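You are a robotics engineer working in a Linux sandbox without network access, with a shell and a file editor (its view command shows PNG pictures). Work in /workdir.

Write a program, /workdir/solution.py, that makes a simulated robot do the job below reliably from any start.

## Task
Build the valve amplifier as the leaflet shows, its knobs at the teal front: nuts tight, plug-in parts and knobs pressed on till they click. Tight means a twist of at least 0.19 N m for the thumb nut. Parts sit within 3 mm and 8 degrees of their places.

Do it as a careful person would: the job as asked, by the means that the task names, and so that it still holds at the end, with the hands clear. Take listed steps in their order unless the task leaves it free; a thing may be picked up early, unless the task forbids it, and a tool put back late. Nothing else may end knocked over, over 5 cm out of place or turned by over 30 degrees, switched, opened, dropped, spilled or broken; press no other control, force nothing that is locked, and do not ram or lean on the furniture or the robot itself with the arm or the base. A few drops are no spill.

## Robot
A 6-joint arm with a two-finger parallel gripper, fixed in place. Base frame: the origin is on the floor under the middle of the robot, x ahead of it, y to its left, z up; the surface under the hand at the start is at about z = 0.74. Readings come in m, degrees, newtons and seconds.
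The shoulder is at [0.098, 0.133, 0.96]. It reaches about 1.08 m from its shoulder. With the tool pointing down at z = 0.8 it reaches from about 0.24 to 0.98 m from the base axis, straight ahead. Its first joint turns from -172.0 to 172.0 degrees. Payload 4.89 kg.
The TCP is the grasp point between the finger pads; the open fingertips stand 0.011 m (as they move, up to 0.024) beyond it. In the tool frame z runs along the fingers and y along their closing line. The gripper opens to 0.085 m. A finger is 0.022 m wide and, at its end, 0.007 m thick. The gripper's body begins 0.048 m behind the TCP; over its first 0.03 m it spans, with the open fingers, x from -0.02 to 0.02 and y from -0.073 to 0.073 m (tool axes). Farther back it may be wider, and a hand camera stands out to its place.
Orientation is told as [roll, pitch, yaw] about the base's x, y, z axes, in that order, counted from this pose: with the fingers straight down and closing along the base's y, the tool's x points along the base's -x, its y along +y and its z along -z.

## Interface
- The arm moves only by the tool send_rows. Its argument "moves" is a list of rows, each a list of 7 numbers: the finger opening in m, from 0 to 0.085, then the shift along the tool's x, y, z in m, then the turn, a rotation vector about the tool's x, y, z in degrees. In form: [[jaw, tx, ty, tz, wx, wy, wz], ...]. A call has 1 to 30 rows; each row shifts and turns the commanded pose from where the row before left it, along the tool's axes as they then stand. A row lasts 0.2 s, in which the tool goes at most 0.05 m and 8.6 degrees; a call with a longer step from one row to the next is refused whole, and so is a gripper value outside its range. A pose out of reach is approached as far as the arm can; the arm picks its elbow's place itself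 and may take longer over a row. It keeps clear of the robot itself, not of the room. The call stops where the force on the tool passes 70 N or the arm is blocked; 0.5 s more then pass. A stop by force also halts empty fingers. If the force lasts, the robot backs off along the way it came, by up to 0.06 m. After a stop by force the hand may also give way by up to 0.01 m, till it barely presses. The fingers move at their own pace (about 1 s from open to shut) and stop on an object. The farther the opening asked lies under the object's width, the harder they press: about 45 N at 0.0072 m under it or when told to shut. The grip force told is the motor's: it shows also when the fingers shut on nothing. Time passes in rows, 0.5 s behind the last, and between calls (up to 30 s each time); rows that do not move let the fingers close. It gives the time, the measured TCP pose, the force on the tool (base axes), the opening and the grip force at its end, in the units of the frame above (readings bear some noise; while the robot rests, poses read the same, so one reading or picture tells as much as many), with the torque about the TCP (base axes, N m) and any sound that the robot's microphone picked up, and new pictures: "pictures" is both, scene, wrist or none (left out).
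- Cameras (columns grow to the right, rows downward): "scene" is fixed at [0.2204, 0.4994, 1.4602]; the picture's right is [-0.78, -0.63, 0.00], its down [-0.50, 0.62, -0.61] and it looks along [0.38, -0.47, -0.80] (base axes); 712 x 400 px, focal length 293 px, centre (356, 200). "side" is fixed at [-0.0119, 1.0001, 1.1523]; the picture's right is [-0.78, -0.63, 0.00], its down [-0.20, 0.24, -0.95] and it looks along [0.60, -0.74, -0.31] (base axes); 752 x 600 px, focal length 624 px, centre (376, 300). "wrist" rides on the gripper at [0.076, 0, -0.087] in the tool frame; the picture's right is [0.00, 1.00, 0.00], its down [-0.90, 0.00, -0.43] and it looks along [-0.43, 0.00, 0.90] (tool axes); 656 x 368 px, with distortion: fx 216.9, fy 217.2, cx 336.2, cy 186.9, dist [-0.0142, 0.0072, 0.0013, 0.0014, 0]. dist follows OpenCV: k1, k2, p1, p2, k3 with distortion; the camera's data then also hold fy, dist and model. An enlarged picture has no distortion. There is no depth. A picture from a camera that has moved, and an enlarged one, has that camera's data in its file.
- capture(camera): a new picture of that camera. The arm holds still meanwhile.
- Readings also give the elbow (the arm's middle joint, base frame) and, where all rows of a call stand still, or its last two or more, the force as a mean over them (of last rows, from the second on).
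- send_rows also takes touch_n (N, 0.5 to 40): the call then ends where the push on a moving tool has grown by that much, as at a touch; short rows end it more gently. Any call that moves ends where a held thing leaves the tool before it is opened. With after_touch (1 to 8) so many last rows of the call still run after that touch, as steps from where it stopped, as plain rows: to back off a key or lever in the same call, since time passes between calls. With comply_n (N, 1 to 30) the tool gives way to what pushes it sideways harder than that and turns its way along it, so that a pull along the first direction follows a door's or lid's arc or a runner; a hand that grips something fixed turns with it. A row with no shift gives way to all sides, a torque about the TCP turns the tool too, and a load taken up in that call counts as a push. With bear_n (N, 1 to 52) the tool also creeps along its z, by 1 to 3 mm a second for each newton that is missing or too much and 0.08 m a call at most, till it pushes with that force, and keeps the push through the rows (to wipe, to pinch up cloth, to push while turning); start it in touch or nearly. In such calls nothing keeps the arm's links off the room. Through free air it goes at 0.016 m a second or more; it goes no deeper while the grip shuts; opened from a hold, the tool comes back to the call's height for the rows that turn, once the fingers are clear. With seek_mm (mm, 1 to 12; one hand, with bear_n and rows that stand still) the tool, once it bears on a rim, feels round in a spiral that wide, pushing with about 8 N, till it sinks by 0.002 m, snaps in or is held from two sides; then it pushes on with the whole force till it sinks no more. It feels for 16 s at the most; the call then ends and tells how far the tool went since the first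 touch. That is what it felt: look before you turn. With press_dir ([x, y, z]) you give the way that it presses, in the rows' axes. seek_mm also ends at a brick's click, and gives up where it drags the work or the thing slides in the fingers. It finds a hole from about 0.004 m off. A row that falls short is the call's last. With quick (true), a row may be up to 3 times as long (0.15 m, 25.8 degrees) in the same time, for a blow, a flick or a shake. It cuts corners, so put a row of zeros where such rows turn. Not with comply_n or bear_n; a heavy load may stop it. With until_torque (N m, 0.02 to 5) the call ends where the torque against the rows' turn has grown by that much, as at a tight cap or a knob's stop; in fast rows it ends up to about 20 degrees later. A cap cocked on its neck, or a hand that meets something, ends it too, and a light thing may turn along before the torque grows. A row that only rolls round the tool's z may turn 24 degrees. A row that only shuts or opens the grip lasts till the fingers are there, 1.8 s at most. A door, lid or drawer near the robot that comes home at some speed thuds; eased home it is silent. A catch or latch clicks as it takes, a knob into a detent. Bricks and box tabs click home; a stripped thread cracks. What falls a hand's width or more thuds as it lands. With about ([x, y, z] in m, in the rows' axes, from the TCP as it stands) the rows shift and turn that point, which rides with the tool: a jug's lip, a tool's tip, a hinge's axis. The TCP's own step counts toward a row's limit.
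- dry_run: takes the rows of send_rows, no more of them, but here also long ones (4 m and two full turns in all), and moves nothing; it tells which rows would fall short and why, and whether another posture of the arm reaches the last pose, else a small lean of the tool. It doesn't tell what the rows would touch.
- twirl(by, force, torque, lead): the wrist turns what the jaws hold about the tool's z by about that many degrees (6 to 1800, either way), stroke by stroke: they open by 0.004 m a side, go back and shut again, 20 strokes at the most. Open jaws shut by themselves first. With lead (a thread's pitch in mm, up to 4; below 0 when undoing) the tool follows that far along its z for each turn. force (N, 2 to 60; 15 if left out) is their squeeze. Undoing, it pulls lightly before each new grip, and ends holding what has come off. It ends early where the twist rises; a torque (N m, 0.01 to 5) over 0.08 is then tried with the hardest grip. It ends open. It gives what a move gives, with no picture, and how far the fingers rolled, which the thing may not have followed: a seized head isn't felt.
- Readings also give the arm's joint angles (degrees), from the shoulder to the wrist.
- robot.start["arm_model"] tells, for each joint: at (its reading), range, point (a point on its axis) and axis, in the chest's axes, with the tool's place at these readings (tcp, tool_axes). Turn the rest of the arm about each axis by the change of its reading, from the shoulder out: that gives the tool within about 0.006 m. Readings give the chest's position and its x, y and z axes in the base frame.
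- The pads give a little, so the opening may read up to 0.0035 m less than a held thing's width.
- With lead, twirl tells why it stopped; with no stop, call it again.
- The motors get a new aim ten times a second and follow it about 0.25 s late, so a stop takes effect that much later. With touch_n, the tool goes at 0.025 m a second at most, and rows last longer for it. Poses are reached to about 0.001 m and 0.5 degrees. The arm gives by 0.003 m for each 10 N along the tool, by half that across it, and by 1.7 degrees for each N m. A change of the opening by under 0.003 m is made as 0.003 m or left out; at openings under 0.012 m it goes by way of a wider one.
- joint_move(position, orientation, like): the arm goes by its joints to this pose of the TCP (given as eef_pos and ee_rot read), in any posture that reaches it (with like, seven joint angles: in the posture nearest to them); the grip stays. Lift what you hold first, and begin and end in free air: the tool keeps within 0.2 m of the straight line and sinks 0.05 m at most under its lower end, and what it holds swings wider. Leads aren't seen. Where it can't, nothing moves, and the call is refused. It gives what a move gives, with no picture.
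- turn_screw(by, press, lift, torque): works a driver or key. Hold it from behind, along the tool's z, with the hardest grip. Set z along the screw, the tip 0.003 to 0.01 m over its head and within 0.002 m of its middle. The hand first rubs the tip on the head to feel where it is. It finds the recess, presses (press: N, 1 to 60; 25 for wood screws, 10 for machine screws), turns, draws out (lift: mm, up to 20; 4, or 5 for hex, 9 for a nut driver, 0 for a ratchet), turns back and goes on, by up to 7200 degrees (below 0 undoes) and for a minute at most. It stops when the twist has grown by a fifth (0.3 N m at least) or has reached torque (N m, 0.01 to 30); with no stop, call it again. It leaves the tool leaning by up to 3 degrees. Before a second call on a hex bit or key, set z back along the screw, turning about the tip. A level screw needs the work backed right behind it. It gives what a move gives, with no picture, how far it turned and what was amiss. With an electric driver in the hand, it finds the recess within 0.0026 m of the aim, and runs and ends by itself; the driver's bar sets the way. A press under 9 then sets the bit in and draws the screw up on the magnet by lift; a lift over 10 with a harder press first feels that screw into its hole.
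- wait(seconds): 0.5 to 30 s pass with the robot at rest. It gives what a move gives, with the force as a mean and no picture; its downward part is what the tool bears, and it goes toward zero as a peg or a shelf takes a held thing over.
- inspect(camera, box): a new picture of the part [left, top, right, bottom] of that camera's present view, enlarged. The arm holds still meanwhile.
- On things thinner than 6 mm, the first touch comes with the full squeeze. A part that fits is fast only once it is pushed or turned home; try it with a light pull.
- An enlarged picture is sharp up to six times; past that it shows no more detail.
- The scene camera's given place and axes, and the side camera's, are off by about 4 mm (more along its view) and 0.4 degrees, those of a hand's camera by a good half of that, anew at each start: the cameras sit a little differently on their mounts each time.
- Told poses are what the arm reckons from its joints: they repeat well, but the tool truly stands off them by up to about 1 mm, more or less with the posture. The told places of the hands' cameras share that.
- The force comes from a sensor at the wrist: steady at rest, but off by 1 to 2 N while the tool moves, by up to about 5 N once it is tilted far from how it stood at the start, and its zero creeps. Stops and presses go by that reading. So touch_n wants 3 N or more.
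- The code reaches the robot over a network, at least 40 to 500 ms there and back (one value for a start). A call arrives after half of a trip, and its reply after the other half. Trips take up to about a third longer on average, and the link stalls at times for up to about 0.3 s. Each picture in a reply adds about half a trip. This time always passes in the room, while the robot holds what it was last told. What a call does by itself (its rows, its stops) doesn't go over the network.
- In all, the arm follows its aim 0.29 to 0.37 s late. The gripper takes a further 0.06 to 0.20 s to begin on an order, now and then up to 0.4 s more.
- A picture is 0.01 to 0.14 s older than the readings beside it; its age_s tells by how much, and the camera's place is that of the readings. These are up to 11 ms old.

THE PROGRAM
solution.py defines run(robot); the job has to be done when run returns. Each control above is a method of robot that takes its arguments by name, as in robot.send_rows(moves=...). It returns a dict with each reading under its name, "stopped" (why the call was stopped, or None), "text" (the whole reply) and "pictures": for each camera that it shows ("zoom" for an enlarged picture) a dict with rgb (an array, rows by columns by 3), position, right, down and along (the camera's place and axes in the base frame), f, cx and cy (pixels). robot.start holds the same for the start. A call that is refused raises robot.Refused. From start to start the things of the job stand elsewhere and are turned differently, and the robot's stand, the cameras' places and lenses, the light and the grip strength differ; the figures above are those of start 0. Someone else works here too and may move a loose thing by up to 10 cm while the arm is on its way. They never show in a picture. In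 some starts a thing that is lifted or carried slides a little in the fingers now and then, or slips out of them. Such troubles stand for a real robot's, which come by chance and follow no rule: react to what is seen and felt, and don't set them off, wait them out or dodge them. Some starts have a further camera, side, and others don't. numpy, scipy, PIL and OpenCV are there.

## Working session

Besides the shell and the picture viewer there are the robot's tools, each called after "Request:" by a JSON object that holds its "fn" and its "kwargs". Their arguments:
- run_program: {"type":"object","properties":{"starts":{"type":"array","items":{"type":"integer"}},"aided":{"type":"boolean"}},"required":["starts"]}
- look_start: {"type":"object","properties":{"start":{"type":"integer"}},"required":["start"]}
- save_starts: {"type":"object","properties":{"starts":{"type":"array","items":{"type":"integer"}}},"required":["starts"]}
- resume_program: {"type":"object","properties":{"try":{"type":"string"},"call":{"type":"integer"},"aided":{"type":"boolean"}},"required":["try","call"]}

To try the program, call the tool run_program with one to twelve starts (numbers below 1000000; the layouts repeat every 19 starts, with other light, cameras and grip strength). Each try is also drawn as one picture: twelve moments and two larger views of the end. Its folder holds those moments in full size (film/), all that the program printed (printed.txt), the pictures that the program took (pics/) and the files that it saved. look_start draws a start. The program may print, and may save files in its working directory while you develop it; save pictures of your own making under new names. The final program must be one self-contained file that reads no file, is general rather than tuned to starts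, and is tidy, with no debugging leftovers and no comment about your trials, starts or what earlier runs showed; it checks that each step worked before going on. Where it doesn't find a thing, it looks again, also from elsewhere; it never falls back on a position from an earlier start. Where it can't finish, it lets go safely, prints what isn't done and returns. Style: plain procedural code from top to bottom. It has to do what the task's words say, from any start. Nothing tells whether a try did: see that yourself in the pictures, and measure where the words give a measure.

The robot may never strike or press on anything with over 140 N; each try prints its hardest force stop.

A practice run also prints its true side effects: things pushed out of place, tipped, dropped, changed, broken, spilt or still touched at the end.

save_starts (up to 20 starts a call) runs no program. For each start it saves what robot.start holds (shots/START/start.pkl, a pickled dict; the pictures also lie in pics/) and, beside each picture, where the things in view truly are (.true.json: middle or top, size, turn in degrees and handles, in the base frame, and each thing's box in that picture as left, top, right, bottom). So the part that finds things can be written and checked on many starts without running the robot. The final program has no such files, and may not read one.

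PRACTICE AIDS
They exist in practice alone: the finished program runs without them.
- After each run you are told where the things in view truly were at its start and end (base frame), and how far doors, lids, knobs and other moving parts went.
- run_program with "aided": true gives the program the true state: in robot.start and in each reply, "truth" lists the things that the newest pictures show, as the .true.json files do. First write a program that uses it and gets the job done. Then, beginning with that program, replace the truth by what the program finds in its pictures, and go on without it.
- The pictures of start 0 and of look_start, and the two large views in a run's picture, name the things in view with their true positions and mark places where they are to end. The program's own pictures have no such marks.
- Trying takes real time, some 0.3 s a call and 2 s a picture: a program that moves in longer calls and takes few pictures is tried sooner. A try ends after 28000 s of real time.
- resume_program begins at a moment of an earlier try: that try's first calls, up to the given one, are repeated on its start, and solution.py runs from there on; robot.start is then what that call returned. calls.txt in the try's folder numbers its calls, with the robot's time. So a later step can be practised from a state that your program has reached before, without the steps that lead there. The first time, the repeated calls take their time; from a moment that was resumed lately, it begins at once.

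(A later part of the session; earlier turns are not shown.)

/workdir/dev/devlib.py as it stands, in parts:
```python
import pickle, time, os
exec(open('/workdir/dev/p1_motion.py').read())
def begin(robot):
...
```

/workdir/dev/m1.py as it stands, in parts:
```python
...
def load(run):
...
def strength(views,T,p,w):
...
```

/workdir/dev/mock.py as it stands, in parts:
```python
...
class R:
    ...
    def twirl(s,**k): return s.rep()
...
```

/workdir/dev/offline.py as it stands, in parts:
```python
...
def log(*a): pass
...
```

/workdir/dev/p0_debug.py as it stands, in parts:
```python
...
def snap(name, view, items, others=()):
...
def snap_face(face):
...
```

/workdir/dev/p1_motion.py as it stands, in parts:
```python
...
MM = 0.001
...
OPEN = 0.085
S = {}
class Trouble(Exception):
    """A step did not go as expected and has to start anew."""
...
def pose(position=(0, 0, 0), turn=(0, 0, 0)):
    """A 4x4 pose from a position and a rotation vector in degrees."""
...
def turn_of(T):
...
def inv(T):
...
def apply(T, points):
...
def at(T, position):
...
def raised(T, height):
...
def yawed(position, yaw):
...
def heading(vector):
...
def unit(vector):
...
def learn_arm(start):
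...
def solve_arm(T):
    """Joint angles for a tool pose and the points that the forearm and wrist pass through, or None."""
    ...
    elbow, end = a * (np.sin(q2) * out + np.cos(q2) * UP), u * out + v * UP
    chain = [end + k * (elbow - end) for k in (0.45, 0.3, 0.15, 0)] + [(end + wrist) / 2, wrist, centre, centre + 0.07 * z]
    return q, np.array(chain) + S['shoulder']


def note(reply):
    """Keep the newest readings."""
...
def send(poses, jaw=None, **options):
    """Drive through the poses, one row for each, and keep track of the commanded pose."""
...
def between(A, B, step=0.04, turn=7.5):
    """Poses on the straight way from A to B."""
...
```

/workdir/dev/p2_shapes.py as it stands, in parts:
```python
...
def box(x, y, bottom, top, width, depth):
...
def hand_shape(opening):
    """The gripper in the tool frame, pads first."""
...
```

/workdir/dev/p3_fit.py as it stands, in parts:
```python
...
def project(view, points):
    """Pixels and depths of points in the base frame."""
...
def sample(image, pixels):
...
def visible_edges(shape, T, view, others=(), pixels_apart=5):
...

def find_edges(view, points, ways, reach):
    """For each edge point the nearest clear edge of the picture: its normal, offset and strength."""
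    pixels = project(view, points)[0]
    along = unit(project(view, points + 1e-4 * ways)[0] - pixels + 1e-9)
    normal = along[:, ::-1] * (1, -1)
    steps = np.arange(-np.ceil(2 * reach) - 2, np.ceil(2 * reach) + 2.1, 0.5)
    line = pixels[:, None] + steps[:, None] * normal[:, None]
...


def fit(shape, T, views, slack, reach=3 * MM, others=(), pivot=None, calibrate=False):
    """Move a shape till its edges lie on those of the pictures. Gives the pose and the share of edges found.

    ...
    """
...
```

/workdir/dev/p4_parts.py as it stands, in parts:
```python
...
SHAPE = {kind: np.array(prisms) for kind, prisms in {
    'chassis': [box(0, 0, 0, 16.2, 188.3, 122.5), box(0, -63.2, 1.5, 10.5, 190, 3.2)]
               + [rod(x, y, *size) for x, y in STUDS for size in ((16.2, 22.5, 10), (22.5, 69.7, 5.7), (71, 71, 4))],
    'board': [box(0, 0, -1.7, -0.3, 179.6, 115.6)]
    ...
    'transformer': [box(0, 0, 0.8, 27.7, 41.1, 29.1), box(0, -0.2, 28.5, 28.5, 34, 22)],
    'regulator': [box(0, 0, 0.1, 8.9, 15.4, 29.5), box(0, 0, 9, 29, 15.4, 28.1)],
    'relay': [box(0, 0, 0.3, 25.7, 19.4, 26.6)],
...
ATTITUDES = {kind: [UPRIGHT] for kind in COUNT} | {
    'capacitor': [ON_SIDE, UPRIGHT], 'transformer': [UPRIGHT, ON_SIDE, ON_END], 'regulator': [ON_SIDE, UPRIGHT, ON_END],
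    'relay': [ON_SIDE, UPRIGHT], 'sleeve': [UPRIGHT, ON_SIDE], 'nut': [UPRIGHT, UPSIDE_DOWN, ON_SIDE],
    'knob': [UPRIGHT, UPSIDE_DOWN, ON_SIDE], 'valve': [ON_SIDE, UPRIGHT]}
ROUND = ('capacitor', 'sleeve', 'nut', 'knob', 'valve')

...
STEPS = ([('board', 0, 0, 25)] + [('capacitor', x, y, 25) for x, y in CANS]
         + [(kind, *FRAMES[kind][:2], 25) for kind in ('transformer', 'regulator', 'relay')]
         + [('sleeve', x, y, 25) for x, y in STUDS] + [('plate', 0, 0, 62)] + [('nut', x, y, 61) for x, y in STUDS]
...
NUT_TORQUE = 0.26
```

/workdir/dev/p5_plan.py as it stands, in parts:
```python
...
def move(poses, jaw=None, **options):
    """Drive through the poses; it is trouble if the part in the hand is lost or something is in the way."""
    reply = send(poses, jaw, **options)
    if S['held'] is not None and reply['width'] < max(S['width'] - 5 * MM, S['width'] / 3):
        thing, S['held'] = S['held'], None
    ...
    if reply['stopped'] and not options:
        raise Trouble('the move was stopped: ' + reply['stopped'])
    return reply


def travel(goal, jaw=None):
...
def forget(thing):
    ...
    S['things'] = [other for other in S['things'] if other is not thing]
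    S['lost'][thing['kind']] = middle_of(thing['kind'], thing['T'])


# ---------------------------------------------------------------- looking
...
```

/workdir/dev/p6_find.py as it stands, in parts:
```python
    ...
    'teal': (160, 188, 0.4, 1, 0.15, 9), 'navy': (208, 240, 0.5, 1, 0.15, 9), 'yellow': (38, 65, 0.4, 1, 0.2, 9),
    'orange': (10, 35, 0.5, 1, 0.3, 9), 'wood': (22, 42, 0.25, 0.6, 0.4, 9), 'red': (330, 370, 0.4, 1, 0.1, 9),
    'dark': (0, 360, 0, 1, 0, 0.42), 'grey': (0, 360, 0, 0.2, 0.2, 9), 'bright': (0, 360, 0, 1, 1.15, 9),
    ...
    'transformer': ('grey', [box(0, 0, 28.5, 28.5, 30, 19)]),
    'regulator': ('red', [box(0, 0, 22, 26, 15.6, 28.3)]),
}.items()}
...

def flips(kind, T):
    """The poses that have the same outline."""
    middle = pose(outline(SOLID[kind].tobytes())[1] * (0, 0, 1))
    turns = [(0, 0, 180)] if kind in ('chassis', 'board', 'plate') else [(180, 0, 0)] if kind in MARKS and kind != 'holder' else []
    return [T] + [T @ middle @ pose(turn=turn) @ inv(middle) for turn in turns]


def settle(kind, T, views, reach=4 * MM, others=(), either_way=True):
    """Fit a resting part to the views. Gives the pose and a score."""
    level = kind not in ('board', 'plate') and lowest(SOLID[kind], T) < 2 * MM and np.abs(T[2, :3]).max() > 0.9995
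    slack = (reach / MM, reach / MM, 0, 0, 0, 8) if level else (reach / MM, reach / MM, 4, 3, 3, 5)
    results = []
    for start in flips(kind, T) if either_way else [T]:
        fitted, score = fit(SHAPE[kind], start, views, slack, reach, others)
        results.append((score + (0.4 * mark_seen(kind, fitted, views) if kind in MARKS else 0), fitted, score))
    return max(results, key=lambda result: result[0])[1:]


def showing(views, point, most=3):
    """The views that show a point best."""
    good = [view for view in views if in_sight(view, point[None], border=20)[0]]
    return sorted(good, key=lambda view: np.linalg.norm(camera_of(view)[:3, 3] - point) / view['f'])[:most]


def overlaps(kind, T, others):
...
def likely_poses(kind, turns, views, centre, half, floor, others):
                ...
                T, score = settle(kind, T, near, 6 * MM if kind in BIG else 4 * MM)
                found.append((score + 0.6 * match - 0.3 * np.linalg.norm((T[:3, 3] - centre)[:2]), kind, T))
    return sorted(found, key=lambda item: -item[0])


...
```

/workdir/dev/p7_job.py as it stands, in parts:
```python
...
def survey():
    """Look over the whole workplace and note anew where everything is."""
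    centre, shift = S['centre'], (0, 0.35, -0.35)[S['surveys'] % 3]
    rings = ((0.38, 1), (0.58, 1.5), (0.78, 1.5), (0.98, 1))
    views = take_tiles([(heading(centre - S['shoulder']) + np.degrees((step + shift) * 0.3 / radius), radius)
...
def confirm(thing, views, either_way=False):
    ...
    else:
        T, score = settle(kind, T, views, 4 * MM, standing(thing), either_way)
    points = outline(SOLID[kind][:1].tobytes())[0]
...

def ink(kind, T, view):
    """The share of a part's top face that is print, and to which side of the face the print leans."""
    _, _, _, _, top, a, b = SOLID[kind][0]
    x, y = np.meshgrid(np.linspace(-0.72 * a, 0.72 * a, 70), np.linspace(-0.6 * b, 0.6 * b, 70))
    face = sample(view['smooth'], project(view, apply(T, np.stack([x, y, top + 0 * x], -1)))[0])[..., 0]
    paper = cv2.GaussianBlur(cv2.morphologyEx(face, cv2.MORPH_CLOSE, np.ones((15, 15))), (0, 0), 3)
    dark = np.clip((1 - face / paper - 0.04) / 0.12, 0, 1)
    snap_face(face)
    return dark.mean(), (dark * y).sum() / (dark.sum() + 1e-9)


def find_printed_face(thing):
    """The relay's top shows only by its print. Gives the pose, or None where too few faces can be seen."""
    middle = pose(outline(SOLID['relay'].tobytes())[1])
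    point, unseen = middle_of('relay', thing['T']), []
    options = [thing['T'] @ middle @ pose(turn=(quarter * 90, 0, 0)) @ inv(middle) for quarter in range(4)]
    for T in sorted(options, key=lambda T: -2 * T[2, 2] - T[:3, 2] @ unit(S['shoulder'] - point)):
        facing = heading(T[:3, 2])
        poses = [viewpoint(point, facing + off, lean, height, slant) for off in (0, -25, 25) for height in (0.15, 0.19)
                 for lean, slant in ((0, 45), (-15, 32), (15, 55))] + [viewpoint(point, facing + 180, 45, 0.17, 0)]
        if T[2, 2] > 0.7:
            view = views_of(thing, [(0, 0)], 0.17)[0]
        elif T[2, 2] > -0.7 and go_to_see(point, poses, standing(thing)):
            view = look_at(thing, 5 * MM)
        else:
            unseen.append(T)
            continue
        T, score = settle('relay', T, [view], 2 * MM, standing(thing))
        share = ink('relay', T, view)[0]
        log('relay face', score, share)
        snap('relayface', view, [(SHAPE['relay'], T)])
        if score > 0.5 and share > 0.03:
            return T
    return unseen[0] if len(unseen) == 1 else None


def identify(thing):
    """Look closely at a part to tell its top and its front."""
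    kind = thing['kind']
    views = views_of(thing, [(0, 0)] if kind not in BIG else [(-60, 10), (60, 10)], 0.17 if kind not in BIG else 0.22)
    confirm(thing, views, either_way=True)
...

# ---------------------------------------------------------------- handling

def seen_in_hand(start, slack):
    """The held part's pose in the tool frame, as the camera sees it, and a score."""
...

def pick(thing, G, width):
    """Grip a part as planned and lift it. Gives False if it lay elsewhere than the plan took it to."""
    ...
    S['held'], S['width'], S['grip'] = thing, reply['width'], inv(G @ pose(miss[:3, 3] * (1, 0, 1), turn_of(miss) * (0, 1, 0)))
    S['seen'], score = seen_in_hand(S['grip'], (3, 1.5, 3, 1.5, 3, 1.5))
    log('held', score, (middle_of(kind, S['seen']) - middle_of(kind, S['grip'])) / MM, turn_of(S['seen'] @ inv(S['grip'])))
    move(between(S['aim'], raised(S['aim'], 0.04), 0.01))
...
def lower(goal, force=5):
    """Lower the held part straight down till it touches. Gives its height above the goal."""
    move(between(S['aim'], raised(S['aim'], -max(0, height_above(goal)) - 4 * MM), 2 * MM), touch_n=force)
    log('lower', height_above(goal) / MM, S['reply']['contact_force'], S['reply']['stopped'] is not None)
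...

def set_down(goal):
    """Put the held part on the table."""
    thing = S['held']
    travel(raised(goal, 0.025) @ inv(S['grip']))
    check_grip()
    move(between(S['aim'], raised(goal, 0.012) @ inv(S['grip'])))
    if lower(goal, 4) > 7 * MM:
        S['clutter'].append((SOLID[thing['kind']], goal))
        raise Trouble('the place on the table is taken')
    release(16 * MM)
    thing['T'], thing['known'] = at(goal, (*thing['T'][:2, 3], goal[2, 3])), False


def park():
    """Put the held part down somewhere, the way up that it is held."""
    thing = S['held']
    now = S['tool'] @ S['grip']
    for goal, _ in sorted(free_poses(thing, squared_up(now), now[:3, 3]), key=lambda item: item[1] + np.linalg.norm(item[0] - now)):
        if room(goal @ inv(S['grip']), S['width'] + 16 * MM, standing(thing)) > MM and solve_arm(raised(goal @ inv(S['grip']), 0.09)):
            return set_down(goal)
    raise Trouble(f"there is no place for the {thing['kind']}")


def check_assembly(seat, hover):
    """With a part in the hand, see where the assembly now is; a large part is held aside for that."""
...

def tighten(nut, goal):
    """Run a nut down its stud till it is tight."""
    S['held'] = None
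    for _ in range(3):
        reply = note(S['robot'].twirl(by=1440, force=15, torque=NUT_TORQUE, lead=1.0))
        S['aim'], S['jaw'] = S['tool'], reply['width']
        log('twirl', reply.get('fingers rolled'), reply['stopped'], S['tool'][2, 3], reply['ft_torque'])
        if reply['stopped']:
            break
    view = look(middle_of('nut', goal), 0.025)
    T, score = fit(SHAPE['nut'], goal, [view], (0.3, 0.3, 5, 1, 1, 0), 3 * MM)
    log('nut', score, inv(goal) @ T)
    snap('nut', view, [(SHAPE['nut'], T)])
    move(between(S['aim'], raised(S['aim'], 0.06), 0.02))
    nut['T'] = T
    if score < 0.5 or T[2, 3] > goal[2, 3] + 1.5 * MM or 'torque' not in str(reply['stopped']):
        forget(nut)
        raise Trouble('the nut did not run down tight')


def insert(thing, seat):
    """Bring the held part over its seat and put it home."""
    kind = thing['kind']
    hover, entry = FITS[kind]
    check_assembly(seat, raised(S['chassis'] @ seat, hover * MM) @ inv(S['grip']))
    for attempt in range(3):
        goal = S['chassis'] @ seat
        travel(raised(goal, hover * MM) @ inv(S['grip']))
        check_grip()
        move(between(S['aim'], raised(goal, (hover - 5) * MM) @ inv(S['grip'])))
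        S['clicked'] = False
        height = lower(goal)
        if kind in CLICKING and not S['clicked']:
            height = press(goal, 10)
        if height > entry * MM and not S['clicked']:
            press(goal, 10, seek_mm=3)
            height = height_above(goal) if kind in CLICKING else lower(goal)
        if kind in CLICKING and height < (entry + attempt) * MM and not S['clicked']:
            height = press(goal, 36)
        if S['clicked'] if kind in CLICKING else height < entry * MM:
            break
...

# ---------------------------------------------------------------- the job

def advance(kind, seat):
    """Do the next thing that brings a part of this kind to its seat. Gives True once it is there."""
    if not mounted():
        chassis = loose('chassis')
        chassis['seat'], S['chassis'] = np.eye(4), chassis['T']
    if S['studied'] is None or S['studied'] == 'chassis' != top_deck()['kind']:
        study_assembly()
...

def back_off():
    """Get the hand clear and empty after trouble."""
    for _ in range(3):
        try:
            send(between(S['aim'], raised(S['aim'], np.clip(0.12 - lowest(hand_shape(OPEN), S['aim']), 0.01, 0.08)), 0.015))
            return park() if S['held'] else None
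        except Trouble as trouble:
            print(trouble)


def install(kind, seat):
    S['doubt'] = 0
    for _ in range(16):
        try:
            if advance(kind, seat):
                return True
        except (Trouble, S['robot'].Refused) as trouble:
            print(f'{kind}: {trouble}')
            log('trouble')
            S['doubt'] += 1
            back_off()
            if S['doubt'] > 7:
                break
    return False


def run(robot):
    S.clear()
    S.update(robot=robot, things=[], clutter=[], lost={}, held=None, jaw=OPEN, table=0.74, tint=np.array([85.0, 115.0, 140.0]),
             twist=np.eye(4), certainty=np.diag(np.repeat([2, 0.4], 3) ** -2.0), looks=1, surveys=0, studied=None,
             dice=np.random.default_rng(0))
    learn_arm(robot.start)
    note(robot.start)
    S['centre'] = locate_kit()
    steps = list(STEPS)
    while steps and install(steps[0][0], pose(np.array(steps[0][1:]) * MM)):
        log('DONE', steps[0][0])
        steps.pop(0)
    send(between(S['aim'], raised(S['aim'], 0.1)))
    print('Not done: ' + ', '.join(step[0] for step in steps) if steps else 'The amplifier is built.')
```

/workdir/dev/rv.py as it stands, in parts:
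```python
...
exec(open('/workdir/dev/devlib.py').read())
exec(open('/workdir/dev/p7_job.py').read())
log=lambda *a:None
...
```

View /workdir/runs/021_start27/film.png

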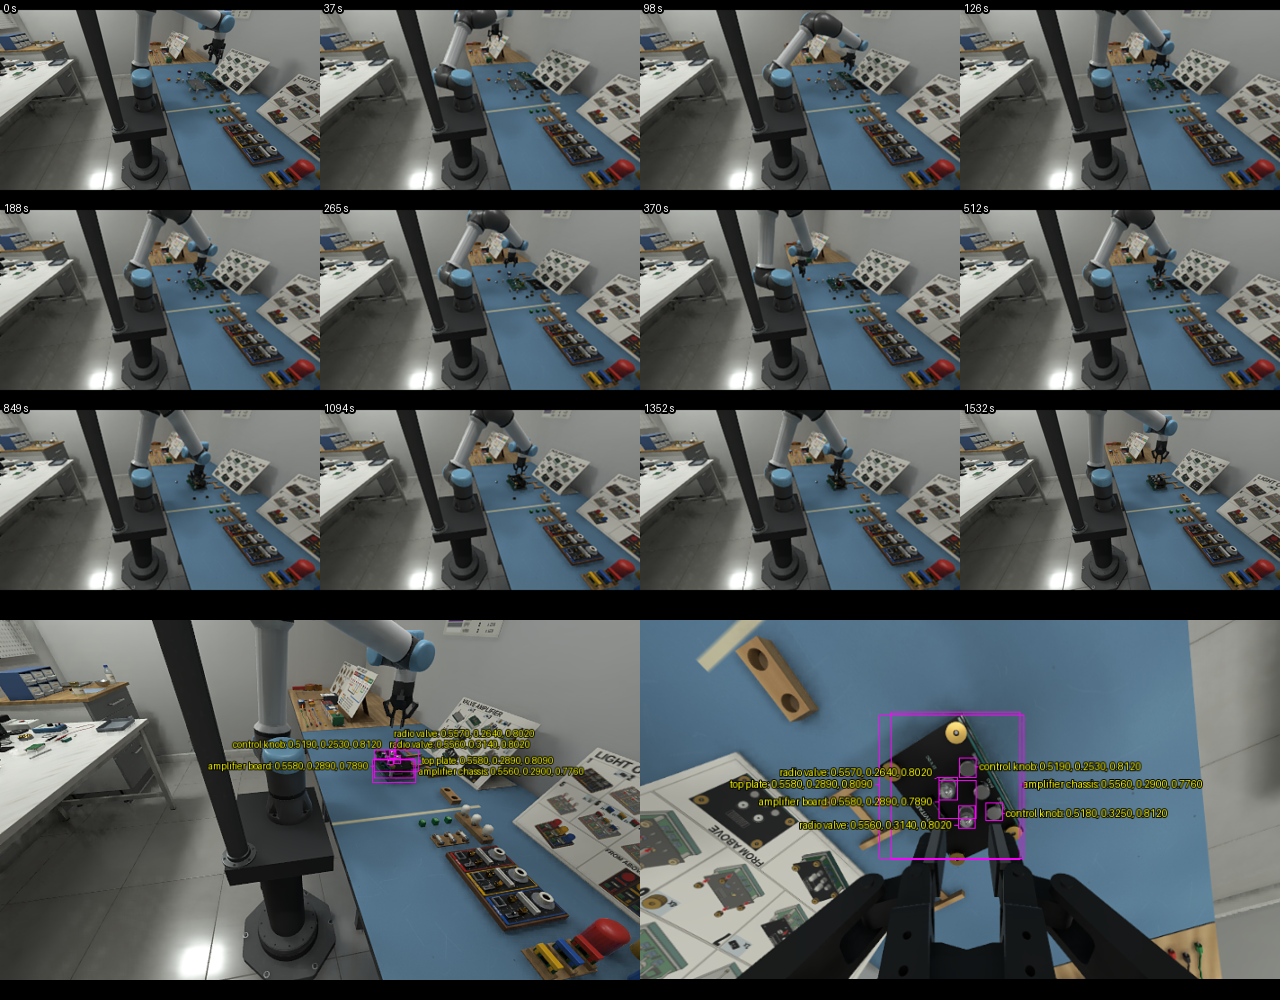

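```bash
cd /workdir; cp -r dev /tmp/dev_ctx3; python3 - <<'E'
import re
def sub(f,a,b,n=1):
    s=open('dev/'+f).read(); assert s.count(a)>=1,(f,a); open('dev/'+f,'w').write(s.replace(a,b) if n==0 else s.replace(a,b,n))
# arm: pedestal
sub('p1_motion.py',"""    chain = [end + k * (elbow - end) for k in (0.45, 0.3, 0.15, 0)] + [(end + wrist) / 2, wrist, centre, centre + 0.07 * z]
    return q, np.array(chain) + S['shoulder']
""","""    chain = np.array([end + k * (elbow - end) for k in (0.45, 0.3, 0.15, 0)] + [(end + wrist) / 2, wrist, centre, centre + 0.07 * z])
    near_stand = (np.hypot(chain[:, 0], chain[:, 1]) < 0.29) & (chain[:, 2] < -0.03)
    return None if near_stand.any() else (q, chain + S['shoulder'])
""")
# grid search
sub('p3_fit.py','''def fit(shape, T, views, slack''','''def slide_onto_edges(shape, T, views, reach, others):
    """From a grid of level shifts and turns, the pose in which a shape's edges best meet those of the pictures."""
    steps = np.linspace(-reach, reach, 2 * int(reach / (0.5 * MM)) + 1)
    shifts = np.array(list(itertools.product(steps, steps, [0])))
    middle = pose(apply(T, outline(shape.tobytes())[1]))
    turned = [middle @ yawed((0, 0, 0), yaw) @ inv(middle) @ T for yaw in np.linspace(-9, 9, 7)]
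    merit = np.tile(-0.03 * np.linalg.norm(shifts, axis=1) / reach, (len(turned), 1))
    for view in views:
        points, ways = visible_edges(shape, T, view, others)
        points, ways = points[::len(points) // 150 + 1], ways[::len(points) // 150 + 1]
        for row, U in zip(merit, turned if len(points) else []):
            pixels, depth = project(view, apply(U, points) + shifts[:, None])
            across = normals(view, apply(U, points), ways @ U[:3, :3].T) * max(1, 0.35 * MM * view['f'] / depth.mean())
            contrast = ((sample(view['smooth'], pixels + across) - sample(view['smooth'], pixels - across)) ** 2).sum(2)
            row += (contrast / (contrast + (8 * view['grain']) ** 2)).mean(1)
    turn, shift = np.unravel_index(merit.argmax(), merit.shape)
    return pose(shifts[shift]) @ turned[turn]


def fit(shape, T, views, slack''')
sub('p3_fit.py','''def find_edges(view, points, ways, reach):
    """For each edge point the nearest clear edge of the picture: its normal, offset and strength."""
    pixels = project(view, points)[0]
    along = unit(project(view, points + 1e-4 * ways)[0] - pixels + 1e-9)
    normal = along[:, ::-1] * (1, -1)
''','''def normals(view, points, ways):
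    """The directions in the picture that cross edges at these points."""
    return unit(project(view, points + 1e-4 * ways)[0] - project(view, points)[0] + 1e-9)[:, ::-1] * (1, -1)


def find_edges(view, points, ways, reach):
    """For each edge point the nearest clear edge of the picture: its normal, offset and strength."""
    pixels, normal = project(view, points)[0], normals(view, points, ways)
    along = normal[:, ::-1] * (-1, 1)
''')
sub('p4_parts.py',"""[box(0, 0, 0.1, 8.9, 15.4, 29.5), box(0, 0, 9, 29, 15.4, 28.1)],""","""[box(0, 0, 0.2, 8.9, 15.6, 29.6), box(0, 0, 9, 29, 4, 28.4)]
                 + [box(0, y, 9, 29, 15.8, 1.4) for y in np.linspace(-14.2, 14.2, 8)],""")
sub('p4_parts.py',"'transformer': [UPRIGHT, ON_SIDE, ON_END], 'regulator': [ON_SIDE, UPRIGHT, ON_END],","'transformer': [UPRIGHT, ON_SIDE], 'regulator': [ON_SIDE, UPRIGHT],")
sub('p4_parts.py',"""ROUND = (""","""BLOCKS = ('transformer', 'regulator', 'relay')
ROUND = (""")
sub('p4_parts.py',"""for kind in ('transformer', 'regulator', 'relay')]""","""for kind in BLOCKS]""")
sub('p6_find.py',"'red': (330, 370, 0.4, 1, 0.1, 9)","'red': (330, 370, 0.25, 1, 0.05, 9)")
sub('p6_find.py',"""    'regulator': ('red', [box(0, 0, 22, 26, 15.6, 28.3)]),""","""    'regulator': ('red', [box(0, 0, 13, 26, 15.9, 29.9), box(0, 0, 20, 29.1, 3, 29.9)]),""")
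s=open('dev/p6_find.py').read()
a=s.index('def flips'); b=s.index('def showing')
s=s[:a]+'''def flips(kind, T):
    """The poses that have about the same outline."""
    rim, middle, _ = outline(SOLID[kind][:1].tobytes())
    turns = ([(0, 0, 180)] if kind in BIG else [(90, 0, 0), (180, 0, 0), (270, 0, 0)] if kind in BLOCKS
             else [(180, 0, 0)] if kind == 'capacitor' else [])
    poses = [T @ pose(middle) @ pose(turn=turn) @ pose(-middle) for turn in turns]
    return [T] + [raised(U, 0 if kind in BIG else apply(T, rim)[:, 2].min() - apply(U, rim)[:, 2].min()) for U in poses]


def settle(kind, T, views, reach=4 * MM, others=(), either_way=True, close=False):
    """Fit a resting part to the views. Gives the pose and a score."""
    level = kind not in ('board', 'plate') and lowest(SOLID[kind], T) < 2 * MM and np.abs(T[2, :3]).max() > 0.9995
    slack = (reach / MM, reach / MM, 0, 0, 0, 8) if level else (reach / MM, reach / MM, 4, 3, 3, 5)
    results = []
    for start in flips(kind, T) if either_way else [T]:
        fits = [fit(SHAPE[kind], start, views, slack, reach, others)]
        if close and kind not in BIG:
            fits.append(fit(SHAPE[kind], slide_onto_edges(SHAPE[kind], start, views, 6 * MM, others), views, slack, MM, others))
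        fitted, score = max(fits, key=lambda result: result[1])
        results.append((score + (0.4 * mark_seen(kind, fitted, views) if kind in MARKS else 0), fitted, score))
    return max(results, key=lambda result: result[0])[1:]


'''+s[b:]
open('dev/p6_find.py','w').write(s)
E
cat > /tmp/t4.py <<'E'
exec(open('/workdir/dev/rv.py').read())
import time
cases=pickle.load(open('/tmp/reg.pkl','rb'))
rng=np.random.default_rng(0)
for r,c,T0 in cases:
    load_state(r,c); v=load_view(r,c)
    res=[]
    t=time.time()
    for k in range(5):
        T=flips('regulator',T0)[k%4]; m=pose(middle_of('regulator',T))
        T=pose(np.r_[rng.normal(0,2,2),0]*MM)@m@yawed((0,0,0),rng.normal(0,4))@inv(m)@T
        U,s=settle('regulator',T,[v],close=True); d=inv(T0)@U
        res.append(f"{s:.2f}/{np.linalg.norm(middle_of('regulator',U)-middle_of('regulator',T0))*1000:.1f}/{np.degrees(np.arccos(np.clip(d[2,2],-1,1))):.0f}")
    print(r,c,*res,round((time.time()-t)/5,2))
E
python3 /tmp/t4.py
```

```text
021_start23 164 0.93/0.0/0 0.93/0.0/0 0.92/0.0/0 0.92/0.0/0 0.92/0.0/0 0.52
021_start23 175 0.91/0.0/0 0.91/0.0/0 0.90/0.0/0 0.90/0.0/0 0.91/0.0/0 0.51
021_start23 177 0.88/0.0/0 0.88/0.0/0 0.88/0.0/0 0.88/0.0/0 0.88/0.0/0 0.48
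021_start23 191 0.88/0.7/0 0.88/0.7/0 0.88/0.7/0 0.88/0.7/0 0.88/0.7/0 0.48
021_start23 193 0.39/3.8/97 0.38/6.9/96 0.40/7.2/96 0.42/5.2/94 0.41/4.7/94 0.52
021_start33 195 0.84/0.0/0 0.84/0.0/0 0.84/0.0/0 0.84/0.0/0 0.84/0.0/0 0.41
021_start33 197 0.77/0.0/0 0.78/0.0/0 0.77/0.0/0 0.78/0.0/0 0.77/0.0/0 0.47
021_start33 210 0.87/0.0/0 0.87/0.0/0 0.88/0.0/0 0.87/0.0/0 0.88/0.0/0 0.52
021_start33 221 0.87/0.0/0 0.87/0.0/0 0.87/0.0/0 0.87/0.0/0 0.87/0.0/0 0.52
021_start33 223 0.84/0.0/0 0.84/0.0/0 0.84/0.0/0 0.84/0.0/0 0.84/0.0/0 0.49
021_start33 236 0.87/0.0/0 0.87/0.0/0 0.87/0.0/0 0.87/0.0/0 0.87/0.0/0 0.5
021_start33 238 0.91/0.0/0 0.91/0.0/0 0.91/0.0/0 0.91/0.0/0 0.91/0.0/0 0.4
021_start33 253 0.72/0.1/0 0.73/0.0/0 0.76/0.1/0 0.74/0.0/0 0.74/0.0/0 0.43
021_start33 264 0.86/0.8/0 0.83/0.3/0 0.86/0.8/0 0.86/0.8/0 0.86/0.7/0 0.43
021_start33 266 0.79/0.5/180 0.80/0.5/180 0.79/0.5/180 0.79/0.5/180 0.79/0.5/180 0.39
021_start33 305 0.82/2.5/0 0.82/2.5/0 0.83/2.5/0 0.82/2.5/0 0.82/2.5/0 0.48
021_start33 307 0.82/5.5/0 0.82/5.5/0 0.82/5.5/0 0.82/5.5/0 0.82/5.5/0 0.52
```

```bash
cd /workdir; python3 - <<'E'
def sub(f,a,b):
    s=open('dev/'+f).read(); assert s.count(a)==1,(f,a,s.count(a)); open('dev/'+f,'w').write(s.replace(a,b))
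def swap(f,start,end,new):
    s=open('dev/'+f).read(); a=s.index(start); b=s.index(end,a) if end else len(s); open('dev/'+f,'w').write(s[:a]+new+s[b:])
sub('p5_plan.py',"""    reply = send(poses, jaw, **options)
""","""    reply = send(poses, None if S['held'] else jaw, **options)
""")
sub('p5_plan.py',"""        raise Trouble('the move was stopped: ' + reply['stopped'])
""","""        raise Trouble('the move was stopped: ' + reply['stopped'])
    if not reply['stopped'] and 'bear_n' not in options and np.linalg.norm((S['tool'] - poses[-1])[:3, 3]) > 4 * MM:
        raise Trouble('the arm fell short of its aim')
""")
sub('p5_plan.py',"""    S['lost'][thing['kind']] = middle_of(thing['kind'], thing['T'])
""","""    S['lost'][thing['kind']] = middle_of(thing['kind'], thing['T'])
    S['refuted'].append(thing)
""")
sub('p6_find.py',"""                found.append((score + 0.6 * match - 0.3 * np.linalg.norm((T[:3, 3] - centre)[:2]), kind, T))
""","""                doubts = sum(old['kind'] == kind and np.abs(np.abs(old['T'][2, :3]) - np.abs(T[2, :3])).max() < 0.3
                             and np.linalg.norm(middle_of(kind, old['T']) - middle_of(kind, T)) < 10 * MM for old in S['refuted'])
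                found.append((score + 0.6 * match - 0.3 * np.linalg.norm((T[:3, 3] - centre)[:2]) - 0.15 * doubts, kind, T))
""")
f='p7_job.py'
sub(f,"T, score = settle(kind, T, views, 4 * MM, standing(thing), either_way)","T, score = settle(kind, T, views, 4 * MM, standing(thing), either_way, close=True)")
swap(f,'def ink(','# ---------------------------------------------------------------- handling','''def ink(kind, T, view):
    """The share of a part's top face that is print, and whether its heavier line, the first, lies towards the back."""
    _, _, _, _, top, a, b = SOLID[kind][0]
    x, y = np.meshgrid(np.linspace(-0.72 * a, 0.72 * a, 70), np.linspace(-0.6 * b, 0.6 * b, 70))
    face = sample(view['smooth'], project(view, apply(T, np.stack([x, y, top + 0 * x], -1)))[0])[..., :2].mean(2)
    paper = cv2.GaussianBlur(cv2.morphologyEx(face, cv2.MORPH_CLOSE, np.ones((15, 15))), (0, 0), 3)
    dark = np.clip((1 - face / paper - 0.04) / 0.08, 0, 1) + 1e-9
    snap_face(face)
    log('ink', dark.mean(), np.average((y - np.average(y, weights=dark)) ** 3, weights=dark) * 1e9, np.average(y, weights=dark) / MM)
    return dark.mean(), np.average((y - np.average(y, weights=dark)) ** 3, weights=dark) < 0


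def find_printed_face(thing):
    """The relay's pose with its printed face as the top; where no print shows, the likeliest face that can't be seen."""
    point, unseen = middle_of('relay', thing['T']), []
    options = flips('relay', thing['T'])
    easiest = lambda T: -2 * T[2, 2] - T[:3, 2] @ unit(S['shoulder'] - point)
    for T in sorted(options[::2], key=easiest) + sorted(options[1::2], key=easiest):
        poses = [viewpoint(point, heading(-T[:3, 2]) + off, lean, height, slant) for off in (0, -25, 25) for height in (0.15, 0.19)
                 for lean, slant in ((0, 45), (-15, 50), (20, 20), (45, 0))]
        if T[2, 2] > 0.7:
            view = views_of(thing, [(0, 0)], 0.17)[0]
        elif T[2, 2] > -0.7 and go_to_see(point, poses, standing(thing)):
            view = look_at(thing, 5 * MM)
        else:
            unseen.append(T)
            continue
        T, score = settle('relay', T, [view], 2 * MM, standing(thing), either_way=False)
        log('relay face', score)
        snap('relayface', view, [(SHAPE['relay'], T)])
        if score > 0.4 and ink('relay', T, view)[0] > 0.03:
            return T
    if not unseen:
        forget(thing)
        raise Trouble('no print shows on the relay')
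    return unseen[0]


def identify(thing):
    """Look closely at a part to tell its top and its front."""
    kind = thing['kind']
    views = views_of(thing, [(-60, 10), (60, 10)], 0.22) if kind in BIG else views_of(thing, [(0, 0)], 0.17)
    confirm(thing, views, either_way=True)
    if kind == 'relay' and not (upright(thing['T']) and ink(kind, thing['T'], views[0])[0] > 0.03):
        thing['T'] = find_printed_face(thing)
        views = views_of(thing, [(0, 0)], 0.17) if upright(thing['T']) else views
    if kind in ('relay', 'transformer') and upright(thing['T']):
        thing['T'] = thing['T'] @ yawed((0, 0, 0), 0 if ink(kind, thing['T'], views[0])[1] else 180)
    thing['known'] = True


''')
swap(f,'def seen_in_hand','def pick(','''def seen_in_hand(start, slack, swings=(0,)):
    """The held part's pose in the tool frame as the camera sees it, its score, and the score of the pose started from."""
    thing = S['held']
    shape, thing['T'] = SHAPE[thing['kind']], S['tool'] @ start
    view = look_at(thing, 8 * MM)
    pads = yawed(apply(view['tool'], (0, 0, 0.012)), heading(view['tool'][:3, 1]) - 90)
    fits = [fit(shape, pads @ pose(turn=(0, swing, 0)) @ inv(pads) @ view['tool'] @ start, [view], slack, pivot=pads) for swing in swings]
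    T, score = fits[np.argmax([score - 0.005 * abs(swing) for (_, score), swing in zip(fits, swings)])]
    snap('hand', view, [(shape, T)])
    return inv(view['tool']) @ T, score, fit(shape, view['tool'] @ start, [view], np.zeros(6), 0)[1]


def check_grip():
    """See whether the part has slid in the fingers, and allow for it."""
    kind = S['held']['kind']
    leaning = S['tool'][2, 2] > -0.98
    slack = (3, 1, 3, 2, 4, 2) if kind in BIG else (1.5 if leaning else 0.5, 0.3, 4, 0.3, 3, 0.3)
    seen, score, unmoved = seen_in_hand(S['seen'], slack, (0, -5, 5, -10, 10))
    log('grip', kind, score, unmoved, (middle_of(kind, seen) - middle_of(kind, S['seen'])) / MM, turn_of(seen @ inv(S['seen'])))
    if score > 0.45 and (kind in BIG or score > unmoved + 0.15):
        S['grip'] = seen if kind in BIG else seen @ inv(S['seen']) @ S['grip']
        S['seen'] = seen
    S['held']['T'] = S['tool'] @ S['grip']


''')
sub(f,"""    S['seen'], score = seen_in_hand(S['grip'], (3, 1.5, 3, 1.5, 3, 1.5))
""","""    S['picked'] = thing['T'], S['grip']
    S['seen'], score, _ = seen_in_hand(S['grip'], (3, 1.5, 3, 1.5, 3, 1.5))
""")
sub(f,"-max(0, height_above(goal)) - 4 * MM), 2 * MM)","-max(0, height_above(goal)) - 8 * MM), 2 * MM)")
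swap(f,'def set_down','def check_assembly','''def set_down(goal):
    """Put the held part on the table."""
    thing = S['held']
    travel(raised(goal, 0.018) @ inv(S['grip']))
    if lower(goal, 4) > 9 * MM:
        S['clutter'].append((SOLID[thing['kind']], goal))
        raise Trouble('the place on the table is taken')
    release(16 * MM)
    thing['T'], thing['known'] = at(goal, (*thing['T'][:2, 3], goal[2, 3])), False


def park():
    """Put the held part down the way up that it was found: where it came from, or else on the bare table."""
    thing, (origin, S['grip']) = S['held'], S['picked']
    goals = [goal for goal, _ in sorted(free_poses(thing, squared_up(origin), S['tool'][:3, 3]), key=lambda item: item[1])]
    awkward = thing['kind'] == 'valve' or gap(SOLID[thing['kind']], origin, [(SOLID[t['kind']], t['T']) for t in mounted()]) < 5 * MM
    for goal in goals + [origin] if awkward or S['doubt'] > 2 else [origin]:
        hand = goal @ inv(S['grip'])
        if goal is origin or room(hand, S['width'] + 16 * MM, standing(thing)) > MM and solve_arm(raised(hand, 0.09)):
            return set_down(goal)


''')
swap(f,'def tighten','# ---------------------------------------------------------------- the job','''def tighten(nut, goal):
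    """Run a nut down its stud till it is tight. The hand is set right again after every few strokes."""
    hand = at(S['aim'], (*S['aim'][:2, 3], (goal @ inv(S['grip']))[2, 3] + 1.5 * MM))
    S['held'], tight = None, False
    for _ in range(12):
        reply = note(S['robot'].twirl(by=450, force=15, torque=NUT_TORQUE, lead=0.9))
        S['aim'], S['jaw'] = S['tool'], reply['width']
        log('twirl', reply.get('fingers rolled'), reply['stopped'], inv(hand) @ S['tool'], reply['width'] / MM)
        send([S['aim']], S['width'] + 9 * MM)
        move(between(S['aim'], hand, 2 * MM), touch_n=8)
        if 'torque' in str(reply['stopped']):
            view = look(middle_of('nut', goal), 0.025)
            T, score = fit(SHAPE['nut'], goal, [view], (0.3, 0.3, 5, 1, 1, 0))
            log('nut', score, inv(goal) @ T)
            snap('nut', view, [(SHAPE['nut'], T)])
            tight = score > 0.45 and T[2, 3] < goal[2, 3] + 2 * MM
            if tight:
                break
    move(between(S['aim'], raised(S['aim'], 0.06), 0.02))
    if not tight:
        nut['T'] = goal
        forget(nut)
        raise Trouble('the nut did not run down tight')


def push_home(kind, goal):
    """Lower the held part and work it down for as long as it gets deeper. Gives True once it is home."""
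    entry, before = FITS[kind][1] * MM, np.inf
    S['clicked'] = False
    while (height := lower(goal)) < before - 0.7 * MM or height < entry:
        if kind in CLICKING and not S['clicked'] and press(goal, 10) < entry:
            for force in (36, 48):
                if not S['clicked']:
                    press(goal, force)
            return S['clicked']
        if S['clicked'] or height < entry:
            return True
        before = height_above(goal)
        press(goal, 10, seek_mm=4)
    return S['clicked']


def insert(thing, seat):
    """Bring the held part over its seat and put it home."""
    kind, hover = thing['kind'], FITS[thing['kind']][0] * MM
    for _ in range(2):
        check_assembly(seat, raised(S['chassis'] @ seat, hover) @ inv(S['grip']))
        goal = S['chassis'] @ seat
        travel(raised(goal, hover) @ inv(S['grip']))
        check_grip()
        move(between(S['aim'], raised(goal, hover - 5 * MM) @ inv(S['grip'])))
        if push_home(kind, goal):
            break
        move(between(S['aim'], raised(S['aim'], hover - height_above(goal)), 0.01))
    else:
        raise Trouble(f'the {kind} does not go home')
    if kind in CLICKING:
        move([S['aim']] * 3, bear_n=2)
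    if kind == 'nut':
        tighten(thing, goal)
    else:
        release(12 * MM if kind in BIG else 6 * MM)
    thing['seat'], thing['T'] = seat, goal


''')
swap(f,'def back_off',None,'''def back_off():
    """Get the hand clear and empty after trouble."""
    move(between(S['aim'], raised(S['aim'], np.clip(0.12 - lowest(hand_shape(OPEN), S['aim']), 0.01, 0.06)), 0.015))
    if S['held']:
        park()


def install(kind, seat):
    """Do one step of the leaflet, starting anew after trouble. Gives True once it is done."""
    S['doubt'], troubled = 0, False
    for _ in range(24):
        try:
            if troubled:
                back_off()
            troubled = False
            if advance(kind, seat):
                return True
        except (Trouble, S['robot'].Refused) as trouble:
            print(f'{kind}: {trouble}')
            log('trouble', trouble)
            S['doubt'], troubled = S['doubt'] + 1, True
            if S['doubt'] > 11:
                break
    return False


def withdraw():
    """Put down whatever is still in the hand and take the hand clear."""
    if S['held']:
        drop = lowest(SOLID[S['held']['kind']], S['tool'] @ S['grip'])
        send(between(S['aim'], raised(S['aim'], -drop - 5 * MM), 0.01), touch_n=5)
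        send([S['aim']], S['width'] + 16 * MM)
    send(between(S['aim'], raised(S['aim'], 0.1)))


def run(robot):
    S.clear()
    S.update(robot=robot, things=[], clutter=[], lost={}, refuted=[], held=None, jaw=OPEN, table=0.74, centre=None,
             tint=np.array([85.0, 115.0, 140.0]), twist=np.eye(4), certainty=np.diag(np.repeat([2, 0.4], 3) ** -2.0),
             looks=1, surveys=0, studied=None, dice=np.random.default_rng(0))
    learn_arm(robot.start)
    note(robot.start)
    steps = list(STEPS)
    while steps and install(steps[0][0], pose(np.array(steps[0][1:]) * MM)):
        log('DONE', steps[0][0])
        steps.pop(0)
    withdraw()
    print('Not done: ' + ', '.join(step[0] for step in steps) if steps else 'The amplifier is built.')
''')
sub(f,"""    centre, shift = S['centre'], (0, 0.35, -0.35)[S['surveys'] % 3]
""","""    if not mounted():
        S['centre'] = locate_kit()
    centre, shift = S['centre'], (0, 0.35, -0.35)[S['surveys'] % 3]
""")
E
cat dev/offline.py; cat dev/build.py; cat dev/mock.py
```

```text
import sys,glob,pickle,os,time
os.makedirs('/tmp/off',exist_ok=True);os.chdir('/tmp/off')
exec(open('/workdir/solution.py').read())
np.set_printoptions(precision=3,suppress=True,linewidth=200)
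def log(*a): pass
def setup(n):
    d=pickle.load(open(glob.glob(f'/workdir/runs/01[12]_start{n}/data.pkl')[0],'rb'))
    class R: start=d['start']
    S.clear();S.update(robot=R, things=[], clutter=[], lost={}, held=None, jaw=OPEN, table=0.74, tint=np.array([85.0, 115.0, 140.0]),twist=np.eye(4), certainty=np.diag(np.repeat([2, 0.4], 3) ** -2.0), looks=1, surveys=0, studied=None,dice=np.random.default_rng(0),doubt=0)
    learn_arm(d['start']);note(d['start']);return d
def do_survey(n):
    global move,take_tiles
    d=setup(n);m0=move;k=[0]
    def move(*a,**kw): k[0]+=1;return {'pictures':{'wrist':d['wide'][0]}}
    take_tiles=lambda places:[make_view(p,True) for p in d['tiles']]
    t=time.time();S['centre']=c=locate_kit();t1=time.time();survey();move=m0
    tc=np.mean([t['centre'] for t in d['truth'] if t['name'] in('amplifier board','top plate','amplifier chassis')],0)
    L=[T for s,T in S['clutter'] if s is SOLID['leaflet']]
    pl=[t for t in S['things'] if t['kind']=='plate'][0]
    print(n,'kit err',round(np.linalg.norm((c-tc)[:2])*1000),'looks',k[0],'things',len(S['things']),'leaf',[np.round(apply(inv(yawed(T[:3,3],heading(T[:3,0]))),pl['T'][:3,3])*1000) for T in L],'t',round(t1-t),round(time.time()-t1))
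    pickle.dump({k:S[k] for k in ('things','clutter','bare','twist','centre')},open(f'/tmp/sv{n}.pkl','wb'))
def do_plan(n,turn=0):
    setup(n);S.update(pickle.load(open(f'/tmp/sv{n}.pkl','rb')));S['aim']=hand_pose(S['centre']*(.7,.7,0)+(0,0,1.05),heading(S['centre']))
    ch=loose('chassis');ch['seat']=np.eye(4);S['chassis']=ch['T'];out=[];t0=time.time();tr=0
    for t in S['things']:
        if t['kind'] in('relay','capacitor','regulator'): t['T']=yawed(middle_of(t['kind'],t['T']),turn)@pose(-middle_of(t['kind'],t['T']))@t['T'] if turn%180==0 or t['kind']=='relay' else t['T']
    for kind,*p in STEPS:
        seat=pose(np.array(p)*MM);s=kind[:3]
        for i in range(5):
            th=loose(kind)
            try: G,w,goal,direct=next_move(th,S['chassis']@seat)
            except Trouble as e: s+='!!'+str(e);break
            lean=np.degrees(np.arccos(np.clip(-(th['T']@G)[2,2],-1,1)));fr=room(th['T']@G,w+.014,standing(th))*1000;fg=room(goal@G,w+.004,standing(th))*1000
            if lean>5 or not direct or min(fr,fg)<3: s+=f"({lean:.0f},{fr:.0f},{fg:.0f})"
            t1=time.time()
            if route(S['aim'],raised(th['T']@G,.06)) is None: s+='?a'
            S.update(held=th,grip=inv(G),width=w)
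            if route(raised(th['T']@G,.04),raised(goal@G,FITS[kind][0]*MM if direct else .025)) is None: s+='?b'
            tr+=time.time()-t1
            S['held']=None;th['T']=goal;S['aim']=S['tool']=raised(goal@G,.06)
            if direct: th['seat']=inv(S['chassis'])@goal;break
        if len(s)>3: out.append(s)
    print(n,f't{time.time()-t0:.0f}/{tr:.0f}',' '.join(out),flush=True)
if __name__=='__main__':
    for n in range(int(sys.argv[2]),19,2):
        do_survey(n) if sys.argv[1]=='s' else do_plan(n,int(sys.argv[3]))
import sys,re
parts=['p1_motion','p2_shapes','p3_fit','p4_parts','p5_plan','p6_find','p7_job']
src=''.join(open(f'/workdir/dev/{p}.py').read() for p in parts)
if 'final' in sys.argv:
    src=''.join(l for l in src.splitlines(True) if not re.match(r'\s*(log|snap|snap_face)\(',l))
else:
    src+=open('/workdir/dev/p0_debug.py').read()
    if len(sys.argv)>1: src+=open(sys.argv[1]).read()
open('/workdir/solution.py','w').write(src)
compile(src,'solution','exec')
print(len(src.splitlines()),'lines')
# thin kinematic mock: only for catching crashes
import sys,pickle,numpy as np,os,cv2
from scipy.spatial.transform import Rotation as Rt
n=int(sys.argv[1]) if len(sys.argv)>1 else 8
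import glob
d=pickle.load(open(glob.glob(f'/workdir/runs/01[12]_start{n}/data.pkl')[0],'rb'))
D=np.diag([-1.,1,-1])
class R:
    class Refused(Exception): pass
    start=d['start']
    def __init__(s):
        s.T=np.eye(4);s.T[:3,:3]=Rt.from_euler('xyz',s.start['ee_rot'],degrees=True).as_matrix()@D;s.T[:3,3]=s.start['eef_pos'];s.w=.085
        p=s.start['pictures']['wrist'];C=np.eye(4);C[:3,:3]=np.array([p['right'],p['down'],p['along']]).T;C[:3,3]=p['position'];s.M=np.linalg.inv(s.T)@C
    def rep(s,**k): return dict(eef_pos=s.T[:3,3].tolist(),ee_rot=Rt.from_matrix(s.T[:3,:3]@D).as_euler('xyz',degrees=True).tolist(),contact_force=[0,0,0],ft_torque=[0,0,0],width=s.w,grip_force=0,stopped=None,text='',clock=0,**{'joint angles':[0]*7},**k)
    def send_rows(s,moves,**k):
        assert 1<=len(moves)<=30
        for m in moves:
            assert np.linalg.norm(m[1:4])<=.05 and np.linalg.norm(m[4:])<=8.6,m
            X=np.eye(4);X[:3,:3]=Rt.from_rotvec(m[4:],degrees=True).as_matrix();X[:3,3]=m[1:4];s.T=s.T@X;s.w=max(m[0],.02)
        return s.rep()
    def twirl(s,**k): return s.rep()
    def wait(s,**k): return s.rep()
    def inspect(s,camera,box):
        C=s.T@s.M;k=368/(box[3]-box[1]);p=s.start['pictures']['wrist']
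        return {'pictures':{'zoom':dict(rgb=np.full((368,int(k*(box[2]-box[0])),3),100,np.uint8),position=C[:3,3],right=C[:3,0],down=C[:3,1],along=C[:3,2],f=p['f']*k,cx=(p['cx']-box[0])*k,cy=(p['cy']-box[1])*k)}}
os.makedirs('/tmp/mock',exist_ok=True);os.chdir('/tmp/mock')
g={};exec(open('/workdir/solution.py').read(),g);g['run'](R())
```

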